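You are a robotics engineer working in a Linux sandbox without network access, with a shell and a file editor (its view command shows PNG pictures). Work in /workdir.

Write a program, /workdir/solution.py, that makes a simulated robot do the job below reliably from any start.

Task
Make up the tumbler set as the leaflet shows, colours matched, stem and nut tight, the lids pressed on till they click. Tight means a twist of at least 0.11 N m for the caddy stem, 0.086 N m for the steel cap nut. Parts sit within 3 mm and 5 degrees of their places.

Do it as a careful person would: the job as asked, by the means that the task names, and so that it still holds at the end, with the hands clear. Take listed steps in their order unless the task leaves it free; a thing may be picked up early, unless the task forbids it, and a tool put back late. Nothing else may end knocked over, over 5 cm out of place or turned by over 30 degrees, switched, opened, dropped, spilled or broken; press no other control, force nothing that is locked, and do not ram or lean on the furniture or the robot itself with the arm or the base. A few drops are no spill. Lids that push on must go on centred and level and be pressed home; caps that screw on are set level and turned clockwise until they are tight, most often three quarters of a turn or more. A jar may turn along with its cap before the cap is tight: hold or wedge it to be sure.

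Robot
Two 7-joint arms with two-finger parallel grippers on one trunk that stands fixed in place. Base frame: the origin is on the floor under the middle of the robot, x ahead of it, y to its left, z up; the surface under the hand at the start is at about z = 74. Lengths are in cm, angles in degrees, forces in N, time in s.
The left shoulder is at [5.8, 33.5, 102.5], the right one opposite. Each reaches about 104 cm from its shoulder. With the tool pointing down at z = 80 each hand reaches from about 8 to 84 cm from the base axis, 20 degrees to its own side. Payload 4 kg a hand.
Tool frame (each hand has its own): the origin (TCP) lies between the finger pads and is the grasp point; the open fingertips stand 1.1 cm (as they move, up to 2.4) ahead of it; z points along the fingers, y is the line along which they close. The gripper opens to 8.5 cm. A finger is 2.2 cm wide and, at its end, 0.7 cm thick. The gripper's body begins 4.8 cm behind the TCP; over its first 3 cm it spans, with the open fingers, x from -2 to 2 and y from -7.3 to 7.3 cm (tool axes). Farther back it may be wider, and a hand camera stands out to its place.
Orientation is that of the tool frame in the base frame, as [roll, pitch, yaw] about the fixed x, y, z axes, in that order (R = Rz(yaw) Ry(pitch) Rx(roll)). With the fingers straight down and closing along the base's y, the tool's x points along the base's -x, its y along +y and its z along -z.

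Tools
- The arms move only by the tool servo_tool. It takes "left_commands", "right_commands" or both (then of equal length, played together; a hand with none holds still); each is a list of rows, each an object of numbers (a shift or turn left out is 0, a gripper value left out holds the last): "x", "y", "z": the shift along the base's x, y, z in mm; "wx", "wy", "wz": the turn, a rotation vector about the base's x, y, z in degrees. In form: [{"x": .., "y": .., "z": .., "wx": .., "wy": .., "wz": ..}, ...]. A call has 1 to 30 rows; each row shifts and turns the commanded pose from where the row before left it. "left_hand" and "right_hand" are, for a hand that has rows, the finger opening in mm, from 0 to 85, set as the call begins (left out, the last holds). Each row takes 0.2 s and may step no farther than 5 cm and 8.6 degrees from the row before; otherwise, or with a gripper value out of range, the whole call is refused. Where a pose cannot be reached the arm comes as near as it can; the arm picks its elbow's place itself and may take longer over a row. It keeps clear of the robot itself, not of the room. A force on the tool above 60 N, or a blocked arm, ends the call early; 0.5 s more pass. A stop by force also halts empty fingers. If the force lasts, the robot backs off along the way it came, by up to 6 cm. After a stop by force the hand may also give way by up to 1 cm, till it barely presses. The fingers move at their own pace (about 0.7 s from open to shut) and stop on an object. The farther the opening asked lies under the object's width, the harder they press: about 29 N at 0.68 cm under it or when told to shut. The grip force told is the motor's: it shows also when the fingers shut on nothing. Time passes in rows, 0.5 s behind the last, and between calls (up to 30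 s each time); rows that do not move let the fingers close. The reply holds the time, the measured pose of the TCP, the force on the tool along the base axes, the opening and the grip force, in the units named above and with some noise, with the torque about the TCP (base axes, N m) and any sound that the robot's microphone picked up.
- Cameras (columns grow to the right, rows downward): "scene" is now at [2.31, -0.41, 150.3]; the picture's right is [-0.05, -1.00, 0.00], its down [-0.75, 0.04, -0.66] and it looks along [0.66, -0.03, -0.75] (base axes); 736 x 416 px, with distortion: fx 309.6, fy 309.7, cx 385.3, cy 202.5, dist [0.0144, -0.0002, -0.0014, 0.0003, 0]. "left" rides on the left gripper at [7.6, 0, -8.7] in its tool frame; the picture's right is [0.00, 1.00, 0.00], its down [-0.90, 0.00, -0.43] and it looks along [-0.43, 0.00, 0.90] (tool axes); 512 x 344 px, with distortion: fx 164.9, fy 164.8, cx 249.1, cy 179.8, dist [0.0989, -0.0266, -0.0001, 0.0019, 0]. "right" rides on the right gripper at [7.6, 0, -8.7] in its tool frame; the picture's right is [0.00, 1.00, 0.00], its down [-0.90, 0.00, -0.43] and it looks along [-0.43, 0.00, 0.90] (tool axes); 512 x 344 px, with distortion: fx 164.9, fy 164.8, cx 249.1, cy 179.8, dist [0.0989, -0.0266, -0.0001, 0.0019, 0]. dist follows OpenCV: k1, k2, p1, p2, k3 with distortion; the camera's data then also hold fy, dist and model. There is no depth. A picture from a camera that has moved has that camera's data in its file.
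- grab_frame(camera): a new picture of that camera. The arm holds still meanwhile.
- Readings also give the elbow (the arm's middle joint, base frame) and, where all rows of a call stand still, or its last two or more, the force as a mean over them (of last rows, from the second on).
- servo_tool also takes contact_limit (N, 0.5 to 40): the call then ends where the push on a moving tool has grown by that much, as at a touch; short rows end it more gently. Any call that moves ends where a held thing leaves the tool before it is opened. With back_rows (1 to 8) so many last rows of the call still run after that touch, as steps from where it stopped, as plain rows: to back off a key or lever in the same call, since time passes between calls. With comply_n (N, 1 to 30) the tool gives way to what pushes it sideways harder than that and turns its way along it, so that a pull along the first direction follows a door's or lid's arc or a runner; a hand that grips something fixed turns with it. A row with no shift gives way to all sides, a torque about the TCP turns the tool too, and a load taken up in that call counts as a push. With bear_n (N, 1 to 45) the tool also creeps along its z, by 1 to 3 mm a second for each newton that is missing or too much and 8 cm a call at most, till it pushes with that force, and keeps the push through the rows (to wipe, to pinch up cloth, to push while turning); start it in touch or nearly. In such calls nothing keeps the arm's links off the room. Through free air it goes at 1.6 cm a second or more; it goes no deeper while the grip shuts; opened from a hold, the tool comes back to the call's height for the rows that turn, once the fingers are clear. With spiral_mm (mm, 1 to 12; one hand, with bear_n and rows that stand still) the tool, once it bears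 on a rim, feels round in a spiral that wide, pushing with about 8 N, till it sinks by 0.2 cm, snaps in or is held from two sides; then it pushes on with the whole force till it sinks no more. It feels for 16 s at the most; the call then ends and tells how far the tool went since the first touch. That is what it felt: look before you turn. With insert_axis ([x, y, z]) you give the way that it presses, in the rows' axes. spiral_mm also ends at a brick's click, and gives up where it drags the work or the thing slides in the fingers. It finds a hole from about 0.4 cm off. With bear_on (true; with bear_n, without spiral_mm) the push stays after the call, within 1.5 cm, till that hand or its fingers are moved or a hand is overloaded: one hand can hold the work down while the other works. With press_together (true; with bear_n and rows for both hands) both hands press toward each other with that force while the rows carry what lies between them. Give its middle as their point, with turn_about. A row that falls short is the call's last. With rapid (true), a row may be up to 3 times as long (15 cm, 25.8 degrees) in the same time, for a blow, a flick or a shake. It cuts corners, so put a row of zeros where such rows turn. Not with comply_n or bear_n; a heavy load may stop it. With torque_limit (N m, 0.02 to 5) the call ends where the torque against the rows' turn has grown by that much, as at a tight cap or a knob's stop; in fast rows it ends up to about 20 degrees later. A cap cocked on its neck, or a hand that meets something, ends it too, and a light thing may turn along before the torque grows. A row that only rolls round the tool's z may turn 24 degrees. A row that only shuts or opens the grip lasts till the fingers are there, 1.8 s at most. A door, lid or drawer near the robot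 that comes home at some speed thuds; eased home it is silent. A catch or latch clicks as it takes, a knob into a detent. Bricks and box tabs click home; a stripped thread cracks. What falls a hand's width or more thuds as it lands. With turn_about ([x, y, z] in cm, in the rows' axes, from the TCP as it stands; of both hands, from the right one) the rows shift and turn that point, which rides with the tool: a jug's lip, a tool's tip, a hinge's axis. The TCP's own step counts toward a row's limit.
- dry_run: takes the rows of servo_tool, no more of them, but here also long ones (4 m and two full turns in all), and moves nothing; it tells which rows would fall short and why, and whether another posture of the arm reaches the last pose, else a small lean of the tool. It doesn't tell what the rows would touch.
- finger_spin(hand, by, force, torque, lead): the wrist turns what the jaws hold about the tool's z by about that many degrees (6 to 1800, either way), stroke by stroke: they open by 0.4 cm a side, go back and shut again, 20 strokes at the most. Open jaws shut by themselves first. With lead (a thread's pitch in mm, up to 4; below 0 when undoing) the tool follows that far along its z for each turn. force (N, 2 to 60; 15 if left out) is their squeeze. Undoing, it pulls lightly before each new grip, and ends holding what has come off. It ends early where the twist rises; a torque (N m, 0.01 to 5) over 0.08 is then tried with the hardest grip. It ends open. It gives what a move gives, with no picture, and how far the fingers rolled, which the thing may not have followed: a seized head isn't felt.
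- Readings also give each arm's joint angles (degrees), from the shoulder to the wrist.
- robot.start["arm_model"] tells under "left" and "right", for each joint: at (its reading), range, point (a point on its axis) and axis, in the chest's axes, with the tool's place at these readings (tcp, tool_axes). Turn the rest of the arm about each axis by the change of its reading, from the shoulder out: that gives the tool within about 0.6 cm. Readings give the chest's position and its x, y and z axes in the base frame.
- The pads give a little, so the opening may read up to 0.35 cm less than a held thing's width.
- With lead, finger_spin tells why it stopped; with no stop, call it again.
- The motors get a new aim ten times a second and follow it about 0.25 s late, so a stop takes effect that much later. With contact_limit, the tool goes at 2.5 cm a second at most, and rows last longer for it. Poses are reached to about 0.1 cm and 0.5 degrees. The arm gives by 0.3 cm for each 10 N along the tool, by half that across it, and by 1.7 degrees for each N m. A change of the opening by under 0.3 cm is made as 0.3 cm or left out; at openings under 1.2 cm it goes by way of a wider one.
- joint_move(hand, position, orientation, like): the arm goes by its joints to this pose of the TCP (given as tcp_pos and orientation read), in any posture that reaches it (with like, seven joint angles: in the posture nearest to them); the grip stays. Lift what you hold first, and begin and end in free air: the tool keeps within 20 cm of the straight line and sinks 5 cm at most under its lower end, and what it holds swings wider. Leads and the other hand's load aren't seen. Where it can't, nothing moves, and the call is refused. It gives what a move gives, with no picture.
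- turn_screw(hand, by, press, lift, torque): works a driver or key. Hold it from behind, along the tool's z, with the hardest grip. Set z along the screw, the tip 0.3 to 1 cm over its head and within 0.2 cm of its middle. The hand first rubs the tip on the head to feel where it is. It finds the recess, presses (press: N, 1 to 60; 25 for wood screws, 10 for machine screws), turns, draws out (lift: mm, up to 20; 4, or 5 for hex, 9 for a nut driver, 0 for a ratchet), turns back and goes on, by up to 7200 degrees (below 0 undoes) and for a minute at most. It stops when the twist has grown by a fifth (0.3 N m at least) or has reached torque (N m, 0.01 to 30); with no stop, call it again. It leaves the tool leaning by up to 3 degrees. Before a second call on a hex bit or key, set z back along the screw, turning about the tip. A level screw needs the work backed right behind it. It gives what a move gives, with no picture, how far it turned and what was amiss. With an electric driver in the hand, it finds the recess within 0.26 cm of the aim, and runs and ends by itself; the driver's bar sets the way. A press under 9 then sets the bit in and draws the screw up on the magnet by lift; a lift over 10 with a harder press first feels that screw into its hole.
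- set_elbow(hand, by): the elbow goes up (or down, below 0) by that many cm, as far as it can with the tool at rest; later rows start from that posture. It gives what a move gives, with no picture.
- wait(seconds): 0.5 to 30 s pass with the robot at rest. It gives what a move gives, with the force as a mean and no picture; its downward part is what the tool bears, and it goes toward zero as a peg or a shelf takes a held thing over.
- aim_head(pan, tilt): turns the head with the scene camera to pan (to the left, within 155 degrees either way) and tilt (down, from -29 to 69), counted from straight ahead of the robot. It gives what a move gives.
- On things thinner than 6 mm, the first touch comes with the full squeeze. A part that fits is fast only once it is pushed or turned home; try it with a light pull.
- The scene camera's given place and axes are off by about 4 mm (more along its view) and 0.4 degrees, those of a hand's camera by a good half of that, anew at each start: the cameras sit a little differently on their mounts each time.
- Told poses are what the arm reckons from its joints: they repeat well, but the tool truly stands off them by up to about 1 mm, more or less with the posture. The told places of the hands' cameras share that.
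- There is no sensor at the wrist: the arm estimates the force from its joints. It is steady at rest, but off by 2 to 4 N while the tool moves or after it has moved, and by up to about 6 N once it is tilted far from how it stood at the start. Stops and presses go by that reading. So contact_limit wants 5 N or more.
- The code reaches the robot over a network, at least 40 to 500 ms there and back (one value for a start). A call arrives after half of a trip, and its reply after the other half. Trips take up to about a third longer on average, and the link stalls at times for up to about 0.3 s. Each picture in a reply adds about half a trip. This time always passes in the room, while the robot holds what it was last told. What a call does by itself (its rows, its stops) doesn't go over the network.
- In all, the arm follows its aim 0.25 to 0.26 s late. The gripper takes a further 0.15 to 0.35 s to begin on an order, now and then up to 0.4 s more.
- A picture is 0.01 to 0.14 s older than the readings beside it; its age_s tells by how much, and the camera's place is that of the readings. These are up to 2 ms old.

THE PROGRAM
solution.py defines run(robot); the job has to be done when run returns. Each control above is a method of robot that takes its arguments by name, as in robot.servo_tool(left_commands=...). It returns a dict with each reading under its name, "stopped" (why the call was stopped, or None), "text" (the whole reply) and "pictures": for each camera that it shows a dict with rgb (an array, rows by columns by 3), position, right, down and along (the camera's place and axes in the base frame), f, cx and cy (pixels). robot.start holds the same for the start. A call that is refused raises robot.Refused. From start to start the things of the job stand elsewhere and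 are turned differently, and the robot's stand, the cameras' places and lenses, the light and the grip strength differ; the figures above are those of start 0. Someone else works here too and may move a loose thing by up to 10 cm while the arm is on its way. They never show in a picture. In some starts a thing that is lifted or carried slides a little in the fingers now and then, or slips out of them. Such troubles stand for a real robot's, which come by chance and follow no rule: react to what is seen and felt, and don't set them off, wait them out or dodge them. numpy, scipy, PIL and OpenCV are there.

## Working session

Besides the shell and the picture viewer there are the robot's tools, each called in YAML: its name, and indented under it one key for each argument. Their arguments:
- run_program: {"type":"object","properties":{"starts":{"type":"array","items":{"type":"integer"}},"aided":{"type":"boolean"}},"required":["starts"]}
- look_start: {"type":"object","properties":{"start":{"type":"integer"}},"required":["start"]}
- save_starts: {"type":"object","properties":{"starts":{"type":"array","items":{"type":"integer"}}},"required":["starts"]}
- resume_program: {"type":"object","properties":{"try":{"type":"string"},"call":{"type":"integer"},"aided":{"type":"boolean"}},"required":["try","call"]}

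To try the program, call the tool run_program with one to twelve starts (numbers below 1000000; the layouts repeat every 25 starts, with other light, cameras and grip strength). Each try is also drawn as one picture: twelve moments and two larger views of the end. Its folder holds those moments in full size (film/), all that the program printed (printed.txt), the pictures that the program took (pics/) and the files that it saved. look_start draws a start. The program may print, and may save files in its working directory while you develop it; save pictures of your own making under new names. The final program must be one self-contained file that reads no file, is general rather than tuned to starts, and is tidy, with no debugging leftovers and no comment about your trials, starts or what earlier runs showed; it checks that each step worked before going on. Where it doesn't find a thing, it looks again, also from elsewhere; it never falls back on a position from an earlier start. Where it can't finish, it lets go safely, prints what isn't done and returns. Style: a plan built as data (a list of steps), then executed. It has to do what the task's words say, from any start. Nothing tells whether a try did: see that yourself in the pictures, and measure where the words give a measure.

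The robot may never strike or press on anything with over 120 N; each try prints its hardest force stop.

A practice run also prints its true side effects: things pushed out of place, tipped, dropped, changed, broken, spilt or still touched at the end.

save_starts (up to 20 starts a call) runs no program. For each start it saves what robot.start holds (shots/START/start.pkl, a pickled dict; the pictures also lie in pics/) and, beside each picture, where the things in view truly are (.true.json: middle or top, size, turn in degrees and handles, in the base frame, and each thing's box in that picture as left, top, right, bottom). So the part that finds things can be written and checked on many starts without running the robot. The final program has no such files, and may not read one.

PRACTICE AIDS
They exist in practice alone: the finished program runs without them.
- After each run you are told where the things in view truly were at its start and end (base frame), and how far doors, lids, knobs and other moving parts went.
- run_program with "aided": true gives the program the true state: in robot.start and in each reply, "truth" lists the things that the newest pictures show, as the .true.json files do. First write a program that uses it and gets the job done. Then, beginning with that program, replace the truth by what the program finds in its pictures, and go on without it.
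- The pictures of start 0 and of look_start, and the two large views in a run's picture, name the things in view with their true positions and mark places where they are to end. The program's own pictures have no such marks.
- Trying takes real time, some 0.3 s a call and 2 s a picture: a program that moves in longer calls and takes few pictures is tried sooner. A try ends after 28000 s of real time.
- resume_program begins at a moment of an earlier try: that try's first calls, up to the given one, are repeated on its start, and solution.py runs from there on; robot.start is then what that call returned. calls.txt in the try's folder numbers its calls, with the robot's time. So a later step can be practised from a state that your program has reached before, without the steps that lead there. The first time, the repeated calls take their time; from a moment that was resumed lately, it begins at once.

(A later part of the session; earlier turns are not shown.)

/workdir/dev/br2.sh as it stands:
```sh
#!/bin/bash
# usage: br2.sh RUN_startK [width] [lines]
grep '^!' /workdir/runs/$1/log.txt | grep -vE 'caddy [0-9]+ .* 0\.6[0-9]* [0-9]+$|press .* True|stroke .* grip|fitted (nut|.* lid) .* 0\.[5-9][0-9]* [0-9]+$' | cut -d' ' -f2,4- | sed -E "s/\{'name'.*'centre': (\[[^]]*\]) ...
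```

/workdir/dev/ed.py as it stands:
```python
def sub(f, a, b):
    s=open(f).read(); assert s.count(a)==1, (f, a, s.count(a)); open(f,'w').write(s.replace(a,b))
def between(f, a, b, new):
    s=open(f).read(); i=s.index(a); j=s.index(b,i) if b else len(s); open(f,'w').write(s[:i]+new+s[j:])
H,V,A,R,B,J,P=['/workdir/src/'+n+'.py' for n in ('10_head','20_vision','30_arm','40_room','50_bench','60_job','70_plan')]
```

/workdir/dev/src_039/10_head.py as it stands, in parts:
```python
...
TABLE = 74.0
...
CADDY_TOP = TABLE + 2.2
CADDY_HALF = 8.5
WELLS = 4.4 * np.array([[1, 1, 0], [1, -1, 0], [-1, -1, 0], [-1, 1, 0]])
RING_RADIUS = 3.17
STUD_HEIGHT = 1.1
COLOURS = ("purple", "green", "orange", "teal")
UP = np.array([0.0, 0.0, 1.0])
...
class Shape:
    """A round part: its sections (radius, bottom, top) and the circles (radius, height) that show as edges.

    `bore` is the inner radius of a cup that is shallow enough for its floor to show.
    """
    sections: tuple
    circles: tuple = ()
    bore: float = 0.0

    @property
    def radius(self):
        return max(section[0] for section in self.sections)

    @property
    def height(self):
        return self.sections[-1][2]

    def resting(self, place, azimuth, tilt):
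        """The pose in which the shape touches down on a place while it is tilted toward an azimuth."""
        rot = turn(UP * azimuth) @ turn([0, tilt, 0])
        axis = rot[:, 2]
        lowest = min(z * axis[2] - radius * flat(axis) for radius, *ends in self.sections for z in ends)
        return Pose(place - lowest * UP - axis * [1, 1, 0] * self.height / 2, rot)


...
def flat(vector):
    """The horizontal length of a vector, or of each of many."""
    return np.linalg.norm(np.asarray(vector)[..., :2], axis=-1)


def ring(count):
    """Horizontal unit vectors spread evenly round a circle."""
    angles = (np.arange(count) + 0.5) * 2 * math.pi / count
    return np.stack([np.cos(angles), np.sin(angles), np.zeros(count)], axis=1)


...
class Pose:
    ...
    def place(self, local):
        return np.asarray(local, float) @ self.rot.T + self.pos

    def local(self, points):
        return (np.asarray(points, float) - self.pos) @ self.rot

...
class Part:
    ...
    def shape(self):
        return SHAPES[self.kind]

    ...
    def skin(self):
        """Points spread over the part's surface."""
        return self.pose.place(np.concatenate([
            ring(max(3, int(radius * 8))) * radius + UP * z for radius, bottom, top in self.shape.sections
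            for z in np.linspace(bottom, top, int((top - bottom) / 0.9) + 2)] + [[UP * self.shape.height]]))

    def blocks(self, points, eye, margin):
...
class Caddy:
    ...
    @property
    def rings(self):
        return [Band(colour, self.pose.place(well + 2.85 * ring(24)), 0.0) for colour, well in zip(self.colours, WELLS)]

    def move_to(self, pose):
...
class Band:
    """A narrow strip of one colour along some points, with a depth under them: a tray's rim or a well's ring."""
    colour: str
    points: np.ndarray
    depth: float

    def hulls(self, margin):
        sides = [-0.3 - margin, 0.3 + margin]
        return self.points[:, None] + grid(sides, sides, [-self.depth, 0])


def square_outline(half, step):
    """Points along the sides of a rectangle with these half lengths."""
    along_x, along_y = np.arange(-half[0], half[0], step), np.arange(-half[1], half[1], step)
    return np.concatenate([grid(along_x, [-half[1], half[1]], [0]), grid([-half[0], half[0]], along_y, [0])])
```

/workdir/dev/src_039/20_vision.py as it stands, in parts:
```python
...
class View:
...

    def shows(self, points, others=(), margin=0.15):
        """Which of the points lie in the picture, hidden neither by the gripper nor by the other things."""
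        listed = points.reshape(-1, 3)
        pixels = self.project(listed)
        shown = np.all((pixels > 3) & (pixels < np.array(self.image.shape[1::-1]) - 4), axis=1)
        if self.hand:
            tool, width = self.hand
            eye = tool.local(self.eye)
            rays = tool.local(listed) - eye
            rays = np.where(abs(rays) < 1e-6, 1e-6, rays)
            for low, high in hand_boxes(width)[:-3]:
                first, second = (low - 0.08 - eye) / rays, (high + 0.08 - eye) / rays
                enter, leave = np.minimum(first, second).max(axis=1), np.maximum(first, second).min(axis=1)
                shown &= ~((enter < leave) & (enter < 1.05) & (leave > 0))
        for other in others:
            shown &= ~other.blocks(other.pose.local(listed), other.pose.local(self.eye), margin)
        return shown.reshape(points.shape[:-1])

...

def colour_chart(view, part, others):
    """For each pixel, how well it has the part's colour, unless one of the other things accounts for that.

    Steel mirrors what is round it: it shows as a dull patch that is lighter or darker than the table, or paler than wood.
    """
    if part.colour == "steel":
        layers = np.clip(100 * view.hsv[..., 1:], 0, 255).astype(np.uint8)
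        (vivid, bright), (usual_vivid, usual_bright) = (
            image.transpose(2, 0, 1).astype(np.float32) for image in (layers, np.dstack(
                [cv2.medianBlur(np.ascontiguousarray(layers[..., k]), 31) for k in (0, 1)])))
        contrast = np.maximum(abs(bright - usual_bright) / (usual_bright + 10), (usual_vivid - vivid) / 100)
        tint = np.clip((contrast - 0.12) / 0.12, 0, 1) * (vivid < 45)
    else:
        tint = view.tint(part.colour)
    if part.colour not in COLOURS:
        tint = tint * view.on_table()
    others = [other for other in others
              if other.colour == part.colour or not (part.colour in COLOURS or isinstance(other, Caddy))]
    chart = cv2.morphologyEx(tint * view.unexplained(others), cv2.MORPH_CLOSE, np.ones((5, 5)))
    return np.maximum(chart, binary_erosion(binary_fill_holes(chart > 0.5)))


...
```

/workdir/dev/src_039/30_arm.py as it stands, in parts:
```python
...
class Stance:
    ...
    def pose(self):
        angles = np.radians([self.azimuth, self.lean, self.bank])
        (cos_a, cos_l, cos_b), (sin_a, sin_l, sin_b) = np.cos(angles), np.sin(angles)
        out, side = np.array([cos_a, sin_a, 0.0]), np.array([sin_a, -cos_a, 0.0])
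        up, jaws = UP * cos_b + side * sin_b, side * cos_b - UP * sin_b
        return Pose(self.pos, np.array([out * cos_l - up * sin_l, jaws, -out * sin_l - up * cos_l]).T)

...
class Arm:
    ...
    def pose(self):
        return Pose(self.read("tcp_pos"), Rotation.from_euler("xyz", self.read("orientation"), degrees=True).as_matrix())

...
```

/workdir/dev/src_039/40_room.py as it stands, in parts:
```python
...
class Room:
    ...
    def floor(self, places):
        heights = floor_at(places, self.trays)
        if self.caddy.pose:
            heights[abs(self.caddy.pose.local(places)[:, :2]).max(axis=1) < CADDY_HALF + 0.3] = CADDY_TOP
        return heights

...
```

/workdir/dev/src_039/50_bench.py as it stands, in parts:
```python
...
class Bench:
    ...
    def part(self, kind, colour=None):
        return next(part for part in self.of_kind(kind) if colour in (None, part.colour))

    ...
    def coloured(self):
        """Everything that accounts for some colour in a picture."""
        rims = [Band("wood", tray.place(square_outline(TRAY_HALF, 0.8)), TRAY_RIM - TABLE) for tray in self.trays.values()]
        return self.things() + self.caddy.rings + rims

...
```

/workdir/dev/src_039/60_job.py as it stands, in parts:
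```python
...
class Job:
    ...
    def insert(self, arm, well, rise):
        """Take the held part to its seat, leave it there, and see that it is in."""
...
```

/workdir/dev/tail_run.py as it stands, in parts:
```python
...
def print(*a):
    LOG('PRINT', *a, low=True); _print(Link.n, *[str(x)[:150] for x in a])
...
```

```bash
cd /workdir; cat dev/t_study.py; ls runs | tail -30
```

```text
# usage: t_study.py pattern dirs...   re-runs the logged studies offline
import sys,re,os; sys.path.insert(0,'/workdir/dev')
from lib import *
import lib; lib.KINDS+=('Band',)
def studies(dirs,pat='.'):
    for d in dirs:
        for l in open(d+'/log.txt'):
            m=re.match(r'! (\d+) \d+ study (.*?) \[(.*?)\]',l)
            if m and re.search(pat,f'{d[-2:]}:{m[1]} {m[2]}'):
                n=int(m[1]); fs=sorted(f for f in glob.glob(d+'/v*.pkl') if int(os.path.basename(f)[1:-4])<=n)[-3:]
                vs=[saved(f) for f in fs]; vs=[x for x in vs if x[0].hand[0].pos[2]<99]; b=vs[-1][1]['bench']
                p=[q for q in b.parts if q.name==m[2] and q.pose is None][0]; tr=None
                for t in vs[-1][1]['truth'] or []:
                    if t['name'].endswith(p.kind) and (p.colour in t['name'] or p.colour not in COLOURS): tr=t
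                yield f'{d[-10:]}:{n} {p.name}',[v for v,_ in vs],b,p,np.array(m[3].split(),float),tr
if __name__=='__main__':
    ims=[]; VERBOSE[0]='-v' in sys.argv
    for name,views,b,p,place,tr in studies([a for a in sys.argv[2:] if a!='-v'],sys.argv[1]):
        fit=measure_anyhow(views,p,poses_by_colour(views,p,b.coloured(),place)+[Pose(place)],b.things()); p.pose=fit.pose
        print(name,'err',tr and p.middle-tr['centre'],'axis',fit.pose.axis,round(fit.pose.tilt),tr and tr.get('tilt'),round(fit.support,2),fit.points,flush=True)
        for v in views:
            c=v.project(p.middle); r=18+v.focal[0]*p.shape.height*.6/np.linalg.norm(v.eye-p.middle)
            ims.append(draw(v,[(p,fit.pose,b.things(p))],3,(c[0]-r,c[1]-r,c[0]+r,c[1]+r)))
    sheet(ims[:30],'/tmp/a.png',6,cell=210)
035_start3
035_start5
035_start6
035_start7
035_start8
036_start1
036_start12
036_start7
036_start9
037_start10
037_start11
037_start12
037_start13
037_start14
037_start15
037_start16
037_start17
037_start3
037_start4
037_start7
037_start9
038_start12
039_start1
039_start18
039_start19
039_start20
039_start21
039_start22
039_start23
039_start24
```

```bash
cd /workdir && python - <<'E'
import re,glob,collections
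d=collections.defaultdict(list)
for f in glob.glob('runs/03[4579]_*/log.txt'):
    for l in open(f):
        m=re.match(r'. \d+ \d+ lower (?:\w+ )?(\w+) (-?[\d.]+)',l)
        if m: d[m[1]].append(float(m[2]))
import numpy as np
for k,v in d.items():
    v=np.sort(v); print(k,len(v),v[:6],np.percentile(v,[10,50,75]),v[-12:])
E
bash dev/br2.sh 039_start20 170 60
```

```text
stem 24 [-0.35 -0.03 -0.03  0.01  0.01  0.01] [-0.018   0.04    0.0725] [0.04 0.05 0.06 0.06 0.06 0.07 0.08 0.08 0.08 0.15 0.17 0.68]
grip 30 [-0.1  -0.07 -0.07 -0.06 -0.05 -0.05] [-0.061  0.     2.585] [0.02 0.02 0.05 2.57 2.59 2.63 2.7  2.72 2.73 2.75 2.75 2.78]
nut 36 [-0.02 -0.01 -0.01 -0.01 -0.01 -0.01] [-0.01   0.145  0.41 ] [0.41 0.41 0.41 0.41 0.41 0.42 0.43 0.43 0.43 0.43 0.43 0.44]
boot 104 [-0.04 -0.03 -0.03 -0.02 -0.02 -0.02] [0.   0.05 0.55] [0.72 0.74 0.77 0.77 0.79 0.8  0.8  0.81 0.89 0.92 0.92 0.92]
tumbler 88 [-0.16 -0.1  -0.09 -0.09 -0.08 -0.08] [-0.07   -0.02    0.1025] [1.43 1.58 1.63 1.67 1.75 1.83 1.85 1.98 2.08 2.18 2.19 2.36]
lid 77 [-0.16 -0.12 -0.11 -0.1  -0.09 -0.09] [-0.084 -0.01   0.03 ] [0.11 0.17 0.18 0.19 0.38 0.4  0.41 0.41 0.42 0.47 0.55 0.65]
straw 74 [-0.38 -0.33 -0.14 -0.1  -0.1  -0.1 ] [-0.09 -0.05 -0.  ] [ 0.03  0.03  8.34  9.75  9.79  9.98  9.98 10.   10.   10.01 10.02 10.05]
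66 DROP stem flat [60.09 4.91 88.93] 1 5.9
82 study stem [62.4 6. 75.25] [60.03 5.02 82.9 ] [-0. 0. 1.] 0.92 486 3
92 grip stem left [60.02 4.99 88.06 175.62 -0.1 -0.23] 1.77 37.8
268 DROP grip seat [57.35 -6.74 96.07] 0 4.1
269 . servo r {'right_hand': 62.0} [57.33, -6.76, 97.69] F [1.3, -0.8, 0.4] w 6.17 0.1 heard: thud
281 study grip [58.06 -6.62 91.1 ] [59.51 -12.95 87.02] [-0.06 -0.94 0.33] 0.44 309 3
281 truth [51.0, -8.8, 77.0] 180
295 study grip [61.2 -21.2 75.25] [61.11 -21.03 75.29] [-0.01 0.06 1. ] 0.47 60 3
295 truth [51.0, -8.8, 77.0] 180
311 study grip [75.2 19.6 75.25] [76. 20.38 76.42] [-0.07 -0.08 0.99] 0.54 98 3
311 truth [51.0, -8.8, 77.0] 180
325 study grip [53.6 28.4 75.25] [53.34 28.42 77.8 ] [-0.7 -0.06 0.71] 0.54 248 3
325 truth [51.0, -8.8, 77.0] 180
332 PRINT slide the grip on: the grip is not to be found
341 study grip [58.06 -6.62 91.1 ] [60. -11.91 87.13] [-0.8 -0.43 -0.41] 0.33 299 3
341 truth [51.0, -8.8, 77.0] 180
355 study grip [61.2 -21.2 75.25] [61.23 -20.83 75.04] [0. 0.07 1. ] 0.46 91 3
355 truth [51.0, -8.8, 77.0] 180
370 study grip [75.2 19.6 75.25] [76.04 20.31 76.41] [-0.08 -0. 1. ] 0.75 55 3
370 truth [51.0, -8.8, 77.0] 180
375 gone? teal tumbler 0.14 3
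385 put down orange tumbler [68. 5.38 74. ] 0 [67.79 5.41 82.86 180. 10.05 0. ]
403 study teal tumbler [68.4 20.4 75.25] [68.45 20.5 79.32] [0. -0.01 1. ] 0.82 381 3
403 ends 0.34 3
403 truth [68.4, 20.5, 79.3] 0
403 truth [51.2, -27.1, 75.4] 0
407 sight grip [0. 0. 0.] 4.7 0.01
421 study grip [53.6 28.8 75.25] [53.45 28.47 76.09] [0.05 -0.01 1. ] 0.52 42 3
421 truth [51.0, -8.8, 77.0] 180
432 study grip [78.4 56. 75.25] [79.55 56.51 74.97] [-0.37 -0.93 0.07] 0.2 273 3
432 truth [51.0, -8.8, 77.0] 180
450 study grip [67.6 4. 75.25] [67.94 5.4 75.83] [0.01 -0.24 0.97] 0.67 63 3
450 truth [51.0, -8.8, 77.0] 180
462 PRINT slide the grip on: there is no place to set the orange tumbler down
463 PRINT slide the grip on: there is no place to set the orange tumbler down
463 PRINT FAILED slide the grip on
```

```bash
cd /workdir && bash dev/br2.sh 039_start18 170 90
```

```text
63 DROP stem seat [57.36 -1.84 87.41] 0 2.3
65 . servo r [57.47, -1.96, 92.78] F [0.7, -1.0, -0.8] w 3.63 0.1 heard: thud, thud
77 study stem [57.96 -1.67 76.1 ] [58.73 -0.09 75.15] [0.85 -0.53 0.07] 0.57 23 3
77 PRINT set the stem on its stud: neither hand can take the stem
89 study stem [57.96 -1.67 76.1 ] [56.45 2.98 73.43] [0.49 -0.86 0.13] 0.03 73 3
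113 study stem [60. -19.2 75.25] [55.06 1.72 74.2 ] [-0.61 0.78 -0.17] 0.53 32 3
124 study stem [55.06 1.72 75.25] [59.23 0.18 75.52] [0.79 -0.55 -0.26] 0.37 178 3
124 PRINT set the stem on its stud: the stem is not to be found
136 study stem [57.96 -1.67 76.1 ] [59.21 -1.39 74.46] [0.84 0.53 -0.08] 0.0 0 3
161 study stem [60. -19.2 75.25] [58.86 -4.63 74.53] [0.73 -0.67 0.15] 1.0 2 3
161 PRINT set the stem on its stud: the stem is not to be found
161 PRINT FAILED set the stem on its stud
260 DROP green lid seat [61.65 -6.16 87.21] 0 2.0
274 study green lid [61.92 -6.66 84.4 ] [61.9 -6.6 85.33] [-0. 0.02 1. ] 0.85 290 3
298 DROP teal lid caddy [53. -7.7 90.07] 4 12.8
299 . servo r {'right_hand': 62.0} [53.08, -7.76, 92.18] F [1.0, -1.7, -1.2] w 6.25 0.0 heard: thud
316 study teal lid [53.2 -6.4 75.25] [53.31 -6.23 76.11] [-0.03 0.07 1. ] 0.86 202 3
316 truth [53.3, -6.2, 76.2] 4
331 grip teal lid left [53.24 -6.12 78.53 131.28 4.19 1.65] 4.29 31.3
364 DROP straw seat [62.2 -6.23 94.17] 0 11.0
367 . servo r [57.46, -7.74, 93.28] F [1.1, -1.2, -0.4] w 3.0 0.0 heard: thud
376 study straw [61.91 -6.55 76.1 ] [64.26 -16. 74.9 ] [0.18 -0.98 0.09] 0.56 288 3
388 study straw [64.26 -16. 76.1 ] [64.03 -15.92 75.55] [0.2 -0.98 -0.05] 0.71 307 3
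388 truth [64.3, -15.9, 75.9] 96
388 truth [75.1, -23.2, 81.7] 0
388 truth [75.1, -28.4, 81.7] 0
388 truth [75.1, -33.6, 81.7] 0
399 grip straw right [65.43 -22.52 77.41 101.44 -22.72 0.01] 1.15 30.6
400 load straw 0.39 98 [0.3 0.13 -0.02] 91.64
409 lower straw 10.05
413 lower straw 10.02
415 far 0.91 101 [-0.88 -0. -0.15] 1.73
418 lower straw 10.0
424 lower straw -0.38
427 fitted straw [-0.18 0.16 -0. ] 0.1 0.06 54
427  far right straw in: the straw is not in its seat
438 study straw [61.93 -6.75 76.1 ] [68.07 -12.23 74.49] [0. 1. -0.04] 0.74 339 3
448 study straw [68.07 -12.23 76.1 ] [68.26 -12.09 74.91] [-0.04 1. -0.08] 0.68 361 3
448 truth [67.9, -12.1, 75.3] 96
448 truth [75.1, -23.2, 81.7] 0
448 truth [75.1, -28.4, 81.7] 0
448 truth [75.1, -33.6, 81.7] 0
452 sight orange lid [0. 0. 0.] 0.0 0
466 study orange lid [59.2 -18.8 75.25] [59.18 -18.56 75.4 ] [0. 0.01 1. ] 0.68 316 3
466 truth [59.1, -18.5, 75.4] 0
475 grip orange lid right [59.18 -18.51 77.36 -77.3 -0.95 -0.29] 4.22 30.2
476 load orange lid 0.28 60 [0.16 -0. 0.08] 0.73
481 load orange lid 0.2 60 [0.1 0.01 0.06] 0.5
481 far 0.85 61 [0.46 -0.05 -0.13] 3.05
481 put down orange lid [54. 20.01 74.6 ] 0 [53.79 20.25 77.59 140. -2.62 0. ]
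485  far right straw in: neither hand can take the straw
502 study straw [67.6 -10.4 75.25] [70.75 -12.52 74.09] [0.09 0.99 -0.1 ] 0.57 389 3
513 study straw [70.75 -12.52 75.25] [70.69 -12.44 75.32] [0.1 0.99 -0.14] 0.57 371 3
513 truth [70.5, -12.4, 75.3] 96
513 truth [75.1, -23.2, 81.7] 0
513 truth [75.1, -28.4, 81.7] 0
513 truth [75.1, -33.6, 81.7] 0
513  far right straw in: neither hand can take the straw
513 PRINT FAILED put the far right straw in
529 DROP straw flat [64.2 -18.39 89.21] 1 7.5
546 study straw [67.6 -10. 75.25] [64.13 -18.36 81.74] [-0.01 -0. 1. ] 0.91 402 3
558 study straw [64.13 -18.36 75.25] [64.13 -18.4 81.74] [-0.01 -0. 1. ] 0.92 405 3
558 truth [70.5, -12.3, 75.3] 96
558 truth [64.1, -18.3, 81.7] 0
558 truth [75.1, -28.4, 81.7] 0
558 truth [75.1, -33.6, 81.7] 0
569 grip straw right [63.79 -18.46 88.28 -169.36 20.55 -0.05] 1.15 30.9
574 caddy 6 [0.05 0.35 0. ] -7.9 0.26 593
574 caddy 6 [-1.36 1.8 -0. ] -12.1 0.47 591
574  near left straw in: the caddy is not where it was
578 caddy 6 [-0.31 0.35 -0. ] -8.4 0.19 527
578 caddy 6 [0.5 1.74 -0. ] 8.3 0.43 469
```

```bash
cd /workdir && tail -30 runs/039_start18/log.txt | cut -c1-200; cat runs/039_start18/printed.txt | tail -5; cat dev/lib.py
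```

```text
  573 1216     . servo r  [53.76, 2.85, 101.21] F [0.9, -3.0, -1.0] w 1.11 30.5 
  574 1216 load straw 0.94 86 [ 0.05 -0.07 -0.02] 0.36
  574 1216   far 0.78 99 [ 0.75 -0.06 -1.53] 1.02
! 574 1216 caddy 6 [0.05 0.35 0.  ] -7.9 0.26 593
! 574 1216 caddy 6 [-1.36  1.8  -0.  ] -12.1 0.47 591
! 574 1216 PRINT put the near left straw in: the caddy is not where it was
  575 1219     . servo r  [53.73, 2.82, 104.19] F [1.0, -2.9, 0.4] w 1.11 30.3 
  575 1219 route right [[54, 3, 104, -140, 20, 0], [63, -2, 100, -195, 12, 0]]
  576 1222     . servo r  [63.03, -1.96, 99.99] F [0.9, -1.3, 0.8] w 1.11 30.4 
  577 1223     . servo r  [63.02, -1.97, 100.0] F [0.8, -1.3, 0.7] w 1.11 31.1 
! 578 1223 caddy 6 [-0.31  0.35 -0.  ] -8.4 0.19 527
! 578 1223 caddy 6 [ 0.5   1.74 -0.  ] 8.3 0.43 469
! 578 1223 caddy 6 [-0.    0.01 -0.  ] 10.5 0.63 499
  578 1223 route right [[63, -2, 100, 165, 12, 0], [53, 5, 101, 200, 20, 0]]
  579 1227     . servo r  [52.79, 5.2, 101.19] F [2.5, -1.5, -0.7] w 1.11 31.0 
  580 1229     . servo r  [52.76, 5.21, 101.16] F [2.2, -0.8, -0.4] w 1.11 30.6 
  581 1229 load straw 0.94 85 [-0.01  0.01 -0.02] 0.26
  581 1229   far 0.75 109 [ 1.73  0.02 -1.11] 9.37
! 581 1229 caddy 6 [ 0.04 -0.04 -0.  ] 10.5 0.63 580
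  581 1229 fitted teal lid [ 0.04 -0.03 -0.05] 0.1 0.94 63
  582 1231     . servo r  [52.84, 5.13, 100.09] F [0.2, -1.8, 0.2] w 1.11 31.2 
  583 1234     . servo r {'contact_limit': 6} [52.88, 5.16, 98.7] F [0.8, -2.1, 1.3] w 1.11 30.9 
  584 1239     . servo r {'contact_limit': 6} [52.86, 5.17, 89.73] F [2.0, -1.6, 2.9] w 1.11 31.1 stopped in row 24 (right hand): touch
  584 1239 lower straw 0.03
  585 1241     . servo r {'right_hand': 30.0} [52.86, 5.17, 89.72] F [1.8, -1.4, 2.0] w 3.0 0.0 
  586 1242     . servo r  [52.88, 5.15, 92.72] F [0.9, -1.3, 0.0] w 3.0 0.0 
  587 1242 fitted straw [0.08 0.04 0.02] 0.1 0.76 59
  587 1242 CHECKPOINT 26
  587 1242 STEP 26 take the hands away cpu 141
  588 1248     . servo r  [41.99, -52.09, 103.92] F [1.5, -2.1, 0.2] w 3.0 0.0 
427 put the far right straw in: the straw is not in its seat
485 put the far right straw in: neither hand can take the straw
513 put the far right straw in: neither hand can take the straw
513 FAILED put the far right straw in
574 put the near left straw in: the caddy is not where it was
import glob, json, pickle, sys, time
import numpy as np
from PIL import Image, ImageDraw
exec(''.join(open(f).read() for f in sorted(glob.glob('/workdir/src/[0-8]*.py'))),globals())
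def LOG(*a,low=False):
    if VERBOSE[0]: print(*a)
VERBOSE=[0]
np.set_printoptions(precision=2,suppress=True,linewidth=170)
def pic(f):
    if f.endswith('.pkl'): return pickle.load(open(f,'rb'))
    p=json.load(open(f[:-4]+'.json')); p['rgb']=np.array(Image.open(f).convert('RGB')); return p
NOM=Pose(np.array([7.58,0,-8.7]),np.array([[0,1,0],[-0.9028,0,-0.43],[-0.43,0,0.9028]]).T)
def handview(f,mount=None,width=8.5):
    p=pic(f); v=View(p,mount); v.hand=(v.told@NOM.inverse(),width); return v
def truth(s):
    th={}
    for c in ['scene','left','right']:
        for t in json.load(open(f'/workdir/shots/{s%25}/pics/000_{c}.true.json'))['things']:
            th[(t['name'],tuple(t['centre']))]=t
    out={}
    for (n,c),t in th.items():
        w=n.split(); k={'tumbler caddy':'caddy','steel straw':'straw','round caddy grip':'grip'}.get(n) or w[0]+' '+w[-1]
        out.setdefault(k,[]).append(np.array([c[0],c[1],t['foot_top_z'][0],t['yaw']]))
    return out
def draw(view,items,scale=3,box=None):
    im=Image.fromarray(view.image.astype(np.uint8)); im=im.resize((im.width*scale,im.height*scale),Image.BICUBIC); d=ImageDraw.Draw(im); allp=[]
    for thing,pose,others in items:
        _,px,_=view.edges(thing,pose,others); allp.append(px)
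        for u,v in (px+.5)*scale: d.rectangle([u-.5,v-.5,u+.5,v+.5],fill=(255,0,0))
    if box=='auto':
        a=np.concatenate(allp)
        if not len(a): return im
        box=np.r_[a.min(0)-12,a.max(0)+12]
    return im.crop(tuple(int(b*scale) for b in box)) if box is not None else im
def sheet(ims,out,cols,cell=None):
    if cell: 
        ims=[m.resize((max(1,int(m.width*min(cell/m.width,cell/m.height))),max(1,int(m.height*min(cell/m.width,cell/m.height)))),Image.LANCZOS) for m in ims]
    w=max(m.width for m in ims);h=max(m.height for m in ims); W=Image.new('RGB',(w*cols,h*((len(ims)+cols-1)//cols)))
    for i,m in enumerate(ims): W.paste(m,((i%cols)*w,(i//cols)*h))
    W.save(out)
KINDS = ('Room','Hand','Job', 'Bench', 'Arm', 'Link', 'Chain', 'Pose', 'Part', 'Caddy', 'Stance', 'View')
class _U(pickle.Unpickler):
    def persistent_load(self, n): return None if n == 'robot' else globals()[n]
def undump(name): return _U(open(name,'rb')).load()
def saved(f):
    d=undump(f); v=View(d['pic'],d['mount'],d['hand'],d['balance']); return v,d

class _P(pickle.Pickler):
    def persistent_id(self, o):
        if isinstance(o, type) and globals().get(o.__name__) is o and o.__name__ in KINDS: return o.__name__
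def dump(o, name):
    with open(name, 'wb') as f: _P(f).dump(o)
```

```bash
cd /workdir && ls runs/039_start18 | grep '^v' | tr '\n' ' '; ls runs/039_start18/*.png; sed -n '/^. 40[0-9] /,/^. 43[0-9] /p' runs/039_start18/log.txt | cut -c1-190 | head -70; cat dev/show.py
```

```text
v008.pkl v011.pkl v014.pkl v017.pkl v020.pkl v024.pkl v031.pkl v035.pkl v039.pkl v042.pkl v045.pkl v049.pkl v054.pkl v060.pkl v070.pkl v073.pkl v077.pkl v082.pkl v085.pkl v089.pkl v093.pkl v098.pkl v102.pkl v107.pkl v110.pkl v113.pkl v117.pkl v120.pkl v124.pkl v130.pkl v133.pkl v136.pkl v140.pkl v145.pkl v149.pkl v154.pkl v157.pkl v161.pkl v167.pkl v174.pkl v178.pkl v184.pkl v188.pkl v195.pkl v199.pkl v204.pkl v208.pkl v215.pkl v219.pkl v227.pkl v231.pkl v236.pkl v240.pkl v246.pkl v251.pkl v256.pkl v267.pkl v270.pkl v274.pkl v278.pkl v289.pkl v294.pkl v304.pkl v308.pkl v312.pkl v316.pkl v325.pkl v332.pkl v336.pkl v341.pkl v345.pkl v356.pkl v361.pkl v370.pkl v373.pkl v376.pkl v381.pkl v384.pkl v388.pkl v393.pkl v400.pkl v406.pkl v411.pkl v415.pkl v420.pkl v427.pkl v432.pkl v435.pkl v438.pkl v442.pkl v445.pkl v448.pkl v452.pkl v456.pkl v459.pkl v463.pkl v466.pkl v471.pkl v476.pkl v481.pkl v491.pkl v495.pkl v498.pkl v502.pkl v507.pkl v510.pkl v513.pkl v518.pkl v525.pkl v534.pkl v539.pkl v542.pkl v546.pkl v551.pkl v554.pkl v558.pkl v564.pkl v570.pkl v574.pkl v578.pkl v581.pkl v587.pkl runs/039_start18/film.png
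! 400 829 load straw 0.39 98 [ 0.3   0.13 -0.02] 91.64
  401 832     . servo r  [65.45, -22.58, 81.42] F [1.7, -2.5, -1.5] w 1.15 31.2 
  401 832 route right [[65, -23, 81, 101, -23, 0], [61, -14, 98, -40, 20, 0], [61, -10, 102, -75, 58, 0], [62, -9, 101, -100, 70, 0]]
  402 840     . servo r  [61.21, -9.4, 101.71] F [2.8, -1.9, -1.2] w 1.15 30.6 
  403 842     . servo r  [61.52, -8.88, 101.27] F [2.3, -2.5, -1.4] w 1.15 31.0 
  404 844     . set_e r {'by': -5.251207531198332} [61.54, -8.88, 101.29] F [0.8, -1.7, -2.5] w 1.15 30.9 
  405 845     . servo r  [61.52, -8.77, 101.31] F [2.0, -1.5, -2.0] w 1.15 31.2 
  406 845 load straw 0.7 99 [ 0.09 -0.16 -0.  ] 0.46
  406 845   far 0.83 107 [ 3.   -0.07  0.37] 9.93
  406 845 caddy 6 [ 0.1  -0.29 -0.  ] -5.6 0.8 148
  406 845 fitted green lid [-0.09  0.12  0.03] 1.2 1.0 18
  407 847     . servo r  [61.47, -9.0, 100.31] F [2.0, -1.1, -3.2] w 1.15 30.8 
  408 848     . servo r  [61.45, -9.01, 100.21] F [1.9, -0.8, -3.0] w 1.15 30.9 
  409 850     . servo r {'contact_limit': 6} [61.46, -9.03, 99.86] F [1.3, -0.6, 0.1] w 1.15 30.7 stopped in row 6 (right hand): touch
! 409 850 lower straw 10.05
  410 852     . servo r  [61.44, -9.07, 101.25] F [2.2, -0.7, -1.6] w 1.15 30.7 
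  411 852 load straw 0.77 99 [-0.03 -0.01  0.01] 0.66
  411 852   far 0.91 100 [-1.12 -0.04  0.18] 6.42
  411 852 caddy 6 [-0.05  0.05 -0.  ] -5.9 0.82 160
  411 852 fitted green lid [-0.01  0.12  0.02] 1.2 0.93 29
  412 854     . servo r  [61.42, -8.82, 100.23] F [3.0, -1.0, -1.3] w 1.15 30.3 
  413 856     . servo r {'contact_limit': 6} [61.44, -8.77, 99.82] F [3.1, -1.3, 0.2] w 1.15 31.1 stopped in row 7 (right hand): touch
! 413 856 lower straw 10.02
  414 857     . servo r  [61.4, -8.87, 101.3] F [3.0, -2.5, -0.9] w 1.15 30.7 
  415 857 load straw 0.76 100 [-0.08  0.03 -0.01] 0.65
! 415 857   far 0.91 101 [-0.88 -0.   -0.15] 1.73
  415 857 caddy 6 [ 0.   -0.04 -0.  ] -5.9 0.9 150
  415 857 fitted green lid [-0.01  0.01  0.01] 1.1 0.9 20
  416 859     . servo r  [61.5, -8.71, 100.19] F [3.6, -2.2, -3.0] w 1.15 30.9 
  417 860     . servo r  [61.39, -8.72, 100.21] F [4.4, -2.6, -2.9] w 1.15 30.6 
  418 862     . servo r {'contact_limit': 6} [61.42, -8.68, 99.8] F [3.7, -0.9, 0.0] w 1.15 31.0 stopped in row 7 (right hand): touch
! 418 862 lower straw 10.0
  419 863     . servo r  [61.4, -8.76, 101.3] F [4.4, -1.9, -1.4] w 1.15 31.3 
  420 863 load straw 0.77 100 [0.03 0.04 0.01] 0.07
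  420 863   far 0.81 100 [0.47 0.06 0.  ] 2.64
  420 863 caddy 6 [-0.   -0.03 -0.  ] -6.0 0.9 149
  420 863 fitted green lid [-0.01  0.02  0.01] 1.0 1.0 18
  421 865     . servo r  [61.4, -9.0, 100.18] F [4.5, -2.0, -2.1] w 1.15 31.2 
  422 867     . servo r  [61.4, -9.08, 100.18] F [4.6, -1.8, -2.2] w 1.15 30.6 
  423 870     . servo r {'contact_limit': 6} [61.39, -9.12, 98.92] F [3.1, -1.8, 0.6] w 1.15 31.1 
  424 875     . servo r {'contact_limit': 6} [61.39, -9.07, 89.42] F [1.8, -1.8, -0.5] w 1.11 30.7 
! 424 875 lower straw -0.38
  425 876     . servo r {'right_hand': 30.0} [61.38, -9.12, 89.43] F [1.7, -1.6, -1.1] w 3.03 0.1 
  426 878     . servo r  [61.45, -9.03, 92.42] F [2.1, -1.1, -0.3] w 3.03 0.1 
! 427 878 fitted straw [-0.18  0.16 -0.  ] 0.1 0.06 54
! 427 878 PRINT put the far right straw in: the straw is not in its seat
  427 878 route right [[61, -9, 92, -100, 70, 0], [59, -9, 93, 23, 0, 0], [57, -8, 93, 195, 15, 0]]
  428 886     . servo r  [58.05, -8.56, 93.03] F [-0.5, -0.8, 0.9] w 3.03 0.1 
  429 889     . servo r  [57.4, -8.03, 93.26] F [-0.5, -0.5, 0.1] w 3.03 0.0 
  430 890     . servo r  [57.41, -8.03, 93.26] F [-0.6, -0.5, 0.2] w 3.03 0.0 
# usage: show.py out cols box(l,t,r,b) scale [raw] files...
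import sys; sys.path.insert(0,'/workdir/dev')
from lib import *
out,cols,box,sc=sys.argv[1],int(sys.argv[2]),tuple(map(int,sys.argv[3].split(','))),int(sys.argv[4]); fs=sys.argv[5:]; raw=fs[0]=='raw'; ims=[]
for f in fs[raw:]:
    v,d=saved(f); th=d['bench'].things()
    im=draw(v,[] if raw else [(t,t.pose,[o for o in th if o is not t]) for t in th],sc,box); ImageDraw.Draw(im).text((3,3),f[-22:],fill=(255,255,0)); ims.append(im)
sheet(ims,out,cols)
```

```bash
cd /workdir && r=runs/039_start18; python dev/show.py /tmp/a.png 3 0,0,512,344 1 raw $r/v376.pkl $r/v406.pkl $r/v427.pkl $r/v438.pkl $r/v513.pkl $r/v578.pkl
```

```text
(no output)
```

View /tmp/a.png

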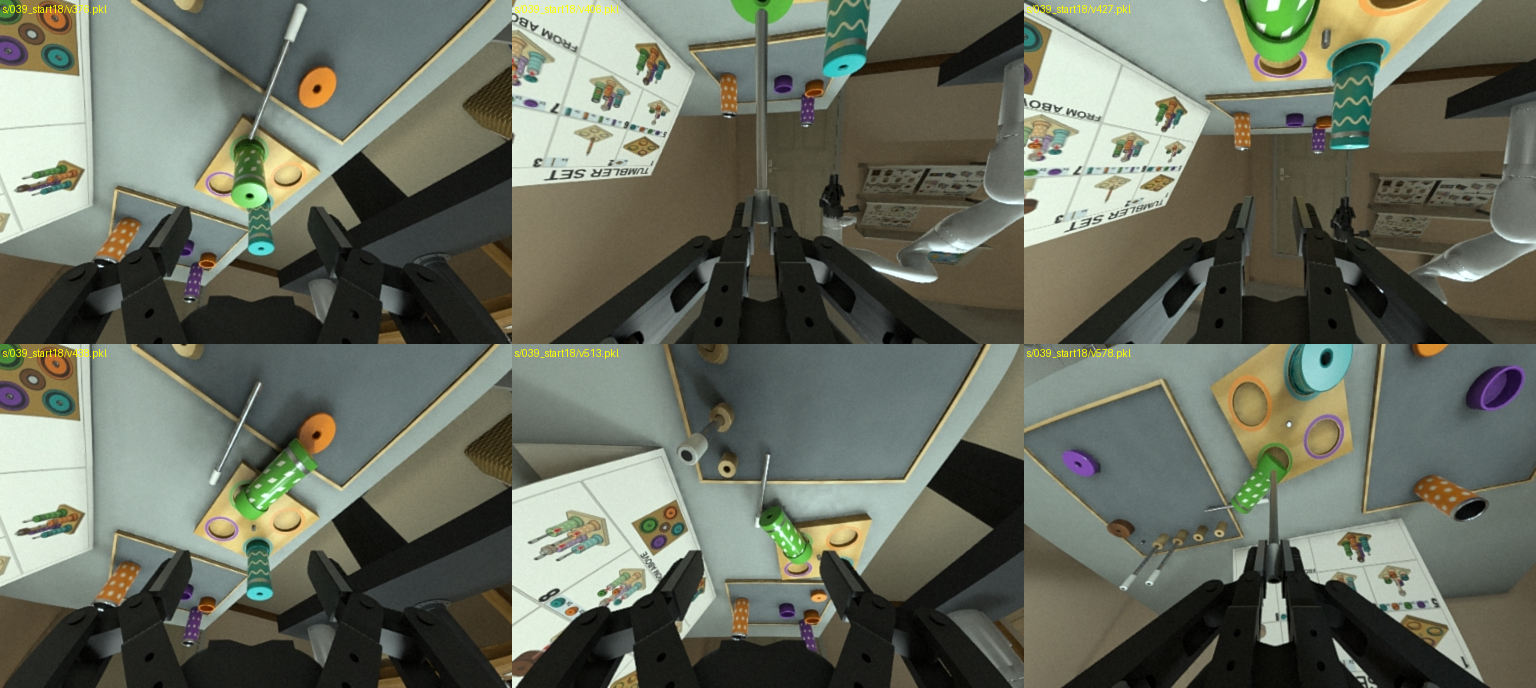

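```bash
cd /workdir && cat > /tmp/e1.py <<'E'
import sys; sys.path.insert(0,'/workdir/dev')
from ed import *
# ---- head
sub(H,'RING_RADIUS = 3.17\n','WELL_RADIUS, WELL_DEPTH, RING_RADIUS = 2.55, 1.0, 3.17\n')
sub(H,'''    def resting(self, place, azimuth, tilt):
''','''    @property
    def slender(self):
        return self.height > 8 * self.radius

    def resting(self, place, azimuth, tilt):
''')
sub(H,'''        """Points spread over the part's surface."""
        return self.pose.place(np.concatenate([
            ring(max(3, int(radius * 8))) * radius + UP * z for radius, bottom, top in self.shape.sections
            for z in np.linspace(bottom, top, int((top - bottom) / 0.9) + 2)] + [[UP * self.shape.height]]))
''','''        """Points spread over the part's surface, as if it were solid."""
        points = [ring(max(3, int(radius * 8))) * radius + UP * z for radius, bottom, top in self.shape.sections
                  for z in np.linspace(bottom, top, int((top - bottom) / 0.9) + 2)]
        for radius, *ends in self.shape.sections:
            points += [np.vstack([ring(int(radius) * 4) * radius * 0.55, 0 * UP]) + UP * z for z in ends]
        return self.pose.place(np.concatenate(points))
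''')
sub(H,'''    def rings(self):
        return [Band(colour, self.pose.place(well + 2.85 * ring(24)), 0.0) for colour, well in zip(self.colours, WELLS)]
''','''    def bands(self):
        rings = [Band(colour, self.pose.place(well + 2.85 * ring(24)), 0.0) for colour, well in zip(self.colours, WELLS)]
        return rings + [Band("wood", self.pose.place(square_outline([CADDY_HALF] * 2, 0.5)), CADDY_TOP - TABLE)]
''')
sub(H,"a tray's rim or a well's ring","a rim, an edge or a ring")
sub(B,'self.caddy.rings + rims','self.caddy.bands + rims')
# ---- vision
sub(V,'''    def shows(self, points, others=(), margin=0.15):
''','''    def steel(self):
        """Likewise for steel, which mirrors what is round it: dull, and lighter, darker or paler than its surroundings."""
        vivid, bright = (np.clip(100 * self.hsv[..., channel], 0, 255).astype(np.uint8) for channel in (1, 2))
        usual_vivid, usual_bright = (cv2.medianBlur(layer, 31).astype(np.float32) for layer in (vivid, bright))
        contrast = np.maximum(abs(bright - usual_bright) / (usual_bright + 10), (usual_vivid - vivid) / 100)
        return np.clip((contrast - 0.12) / 0.12, 0, 1) * (vivid < 45)

    def shows(self, points, others=(), margin=0.15):
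''')
between(V,'def colour_chart(','    if part.colour not in COLOURS:\n        tint = tint *','''def colour_chart(view, part, others):
    """For each pixel, how well it has the part's colour, unless one of the other things accounts for that."""
    tint = view.steel() if part.colour == "steel" else view.tint(part.colour)
''')
# ---- room
sub(R,'''            heights[abs(self.caddy.pose.local(places)[:, :2]).max(axis=1) < CADDY_HALF + 0.3] = CADDY_TOP
''','''            local = self.caddy.pose.local(places)
            heights[abs(local[:, :2]).max(axis=1) < CADDY_HALF + 0.3] = CADDY_TOP
            heights[flat(abs(local) - WELLS[0]) < WELL_RADIUS - 0.3] = CADDY_TOP - WELL_DEPTH
''')
E
python /tmp/e1.py; cat dev/t_plan.py; cat dev/plan_all.sh
```

```text
import sys; sys.path.insert(0,'/workdir/dev')
from fake import *
import lib
def look(arm):
    if arm.load: arm.load.pose=arm.pose@arm.hold
Arm.look=look
class J(Job):
    def check_caddy(s,arm): pass
    def sight_before_taking(s,arm,part): s.f.gripw=FITTINGS[part.kind].diameter; return True
    def measure_load(s,*a,**k): pass
    def measure_fitted(s,*a): return True
    def let_go(s,arm,foot):
        p=arm.load; s.log+=f' {p.colour[0]}{p.kind[0]}:{arm.side[0]}{arm.stance.lean:.0f}/{arm.stance.azimuth%360:.0f}'; Job.let_go(s,arm,foot)
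    def put_down(s,*a): s.log+=' *'; Job.put_down(s,*a)
Bench.caddy_sighted=lambda *a:True; Bench.knocked_out=lambda *a:False
st=Fake.servo_tool
def servo(s,**k):
    if k.get('contact_limit')==5:
        for h in s.C:
            if h+'_commands' in k: k[h+'_commands']=k[h+'_commands'][:-3]
    for h in s.C:
        if k.get(h+'_hand')==0: k[h+'_hand']=10*s.gripw
    r=st(s,**k); r['text']='snap'; r.update({h+'_grasp_force':0 for h in s.C}); return r
Fake.servo_tool=servo
import copy; rt=Room.route; T=[]; ALL=[]
def route(*a):
    t=time.process_time(); r=rt(*a); T.append((round(time.process_time()-t,1),r and len(r))); ALL.append(copy.deepcopy((a,r))); return r
Room.route=route
for n in map(int,[a for a in sys.argv[1:] if a!='-v']):
    VERBOSE[0]='-v' in sys.argv; T.clear()
    t0=time.time(); f=Fake(n); f.scene=pic(f'/workdir/runs/005_start{n}/x_scene.pkl'); job=J(f); job.f=f; job.log=''; job.survey(); b=job.bench
    b.part('nut').pose=spot(handview(f'/workdir/runs/005_start{n}/x_r0.pkl'),b.part('nut'),list(b.trays.values()),b.things())[0]
    try:
        for arm in job.arms[::-1]:
            inward = unit((arm.chain.shoulder - b.caddy.pose.pos) * [1, 1, 0])
            for height, swing, lean in CALIBRATION_VIEWS:
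                job.go(arm, [Stance(b.caddy.pose.pos + back * inward + UP * height, 180 + arm.chain.outward * swing, lean) for back in (2, 5, 8, 11)])
            if arm.side=='right': job.draw_caddy_near(arm)
        for step in make_plan()[1:]:
            if step.action is Job.screw_down: continue
            try: step.action(job,*step.arguments)
            except Trouble as e:
                job.log+=f' [{step.aim}: {e}]'
                if step.action is Job.fit:
                    part=job.part_for(step.arguments[0],(step.arguments+(None,))[1]); part.pose=Pose(job.seat(part.kind,(step.arguments+(None,))[1])); b.caddy.parts.append(part)
                for a in job.arms: a.load=None
    except Trouble as e: job.log+=f' [{e}]'
    print(n,job.log,f'calls {f.calls} clock {f.clock:.0f} cpu {time.time()-t0:.0f} routes {len(T)} {sum(t for t,_ in T):.0f}s', 'failed',sum(not t[1] for t in T),flush=True); dump(ALL,f'/tmp/routes{n}.pkl'); ALL.clear()
cd /workdir; export OMP_NUM_THREADS=1 OPENBLAS_NUM_THREADS=1
(timeout 560 python dev/t_plan.py 4 2 1 3 5 6 > /tmp/a.txt 2>&1 &  timeout 560 python dev/t_plan.py 7 8 9 10 11 12 > /tmp/b.txt 2>&1; wait); cat /tmp/a.txt /tmp/b.txt | cut -c1-700
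```

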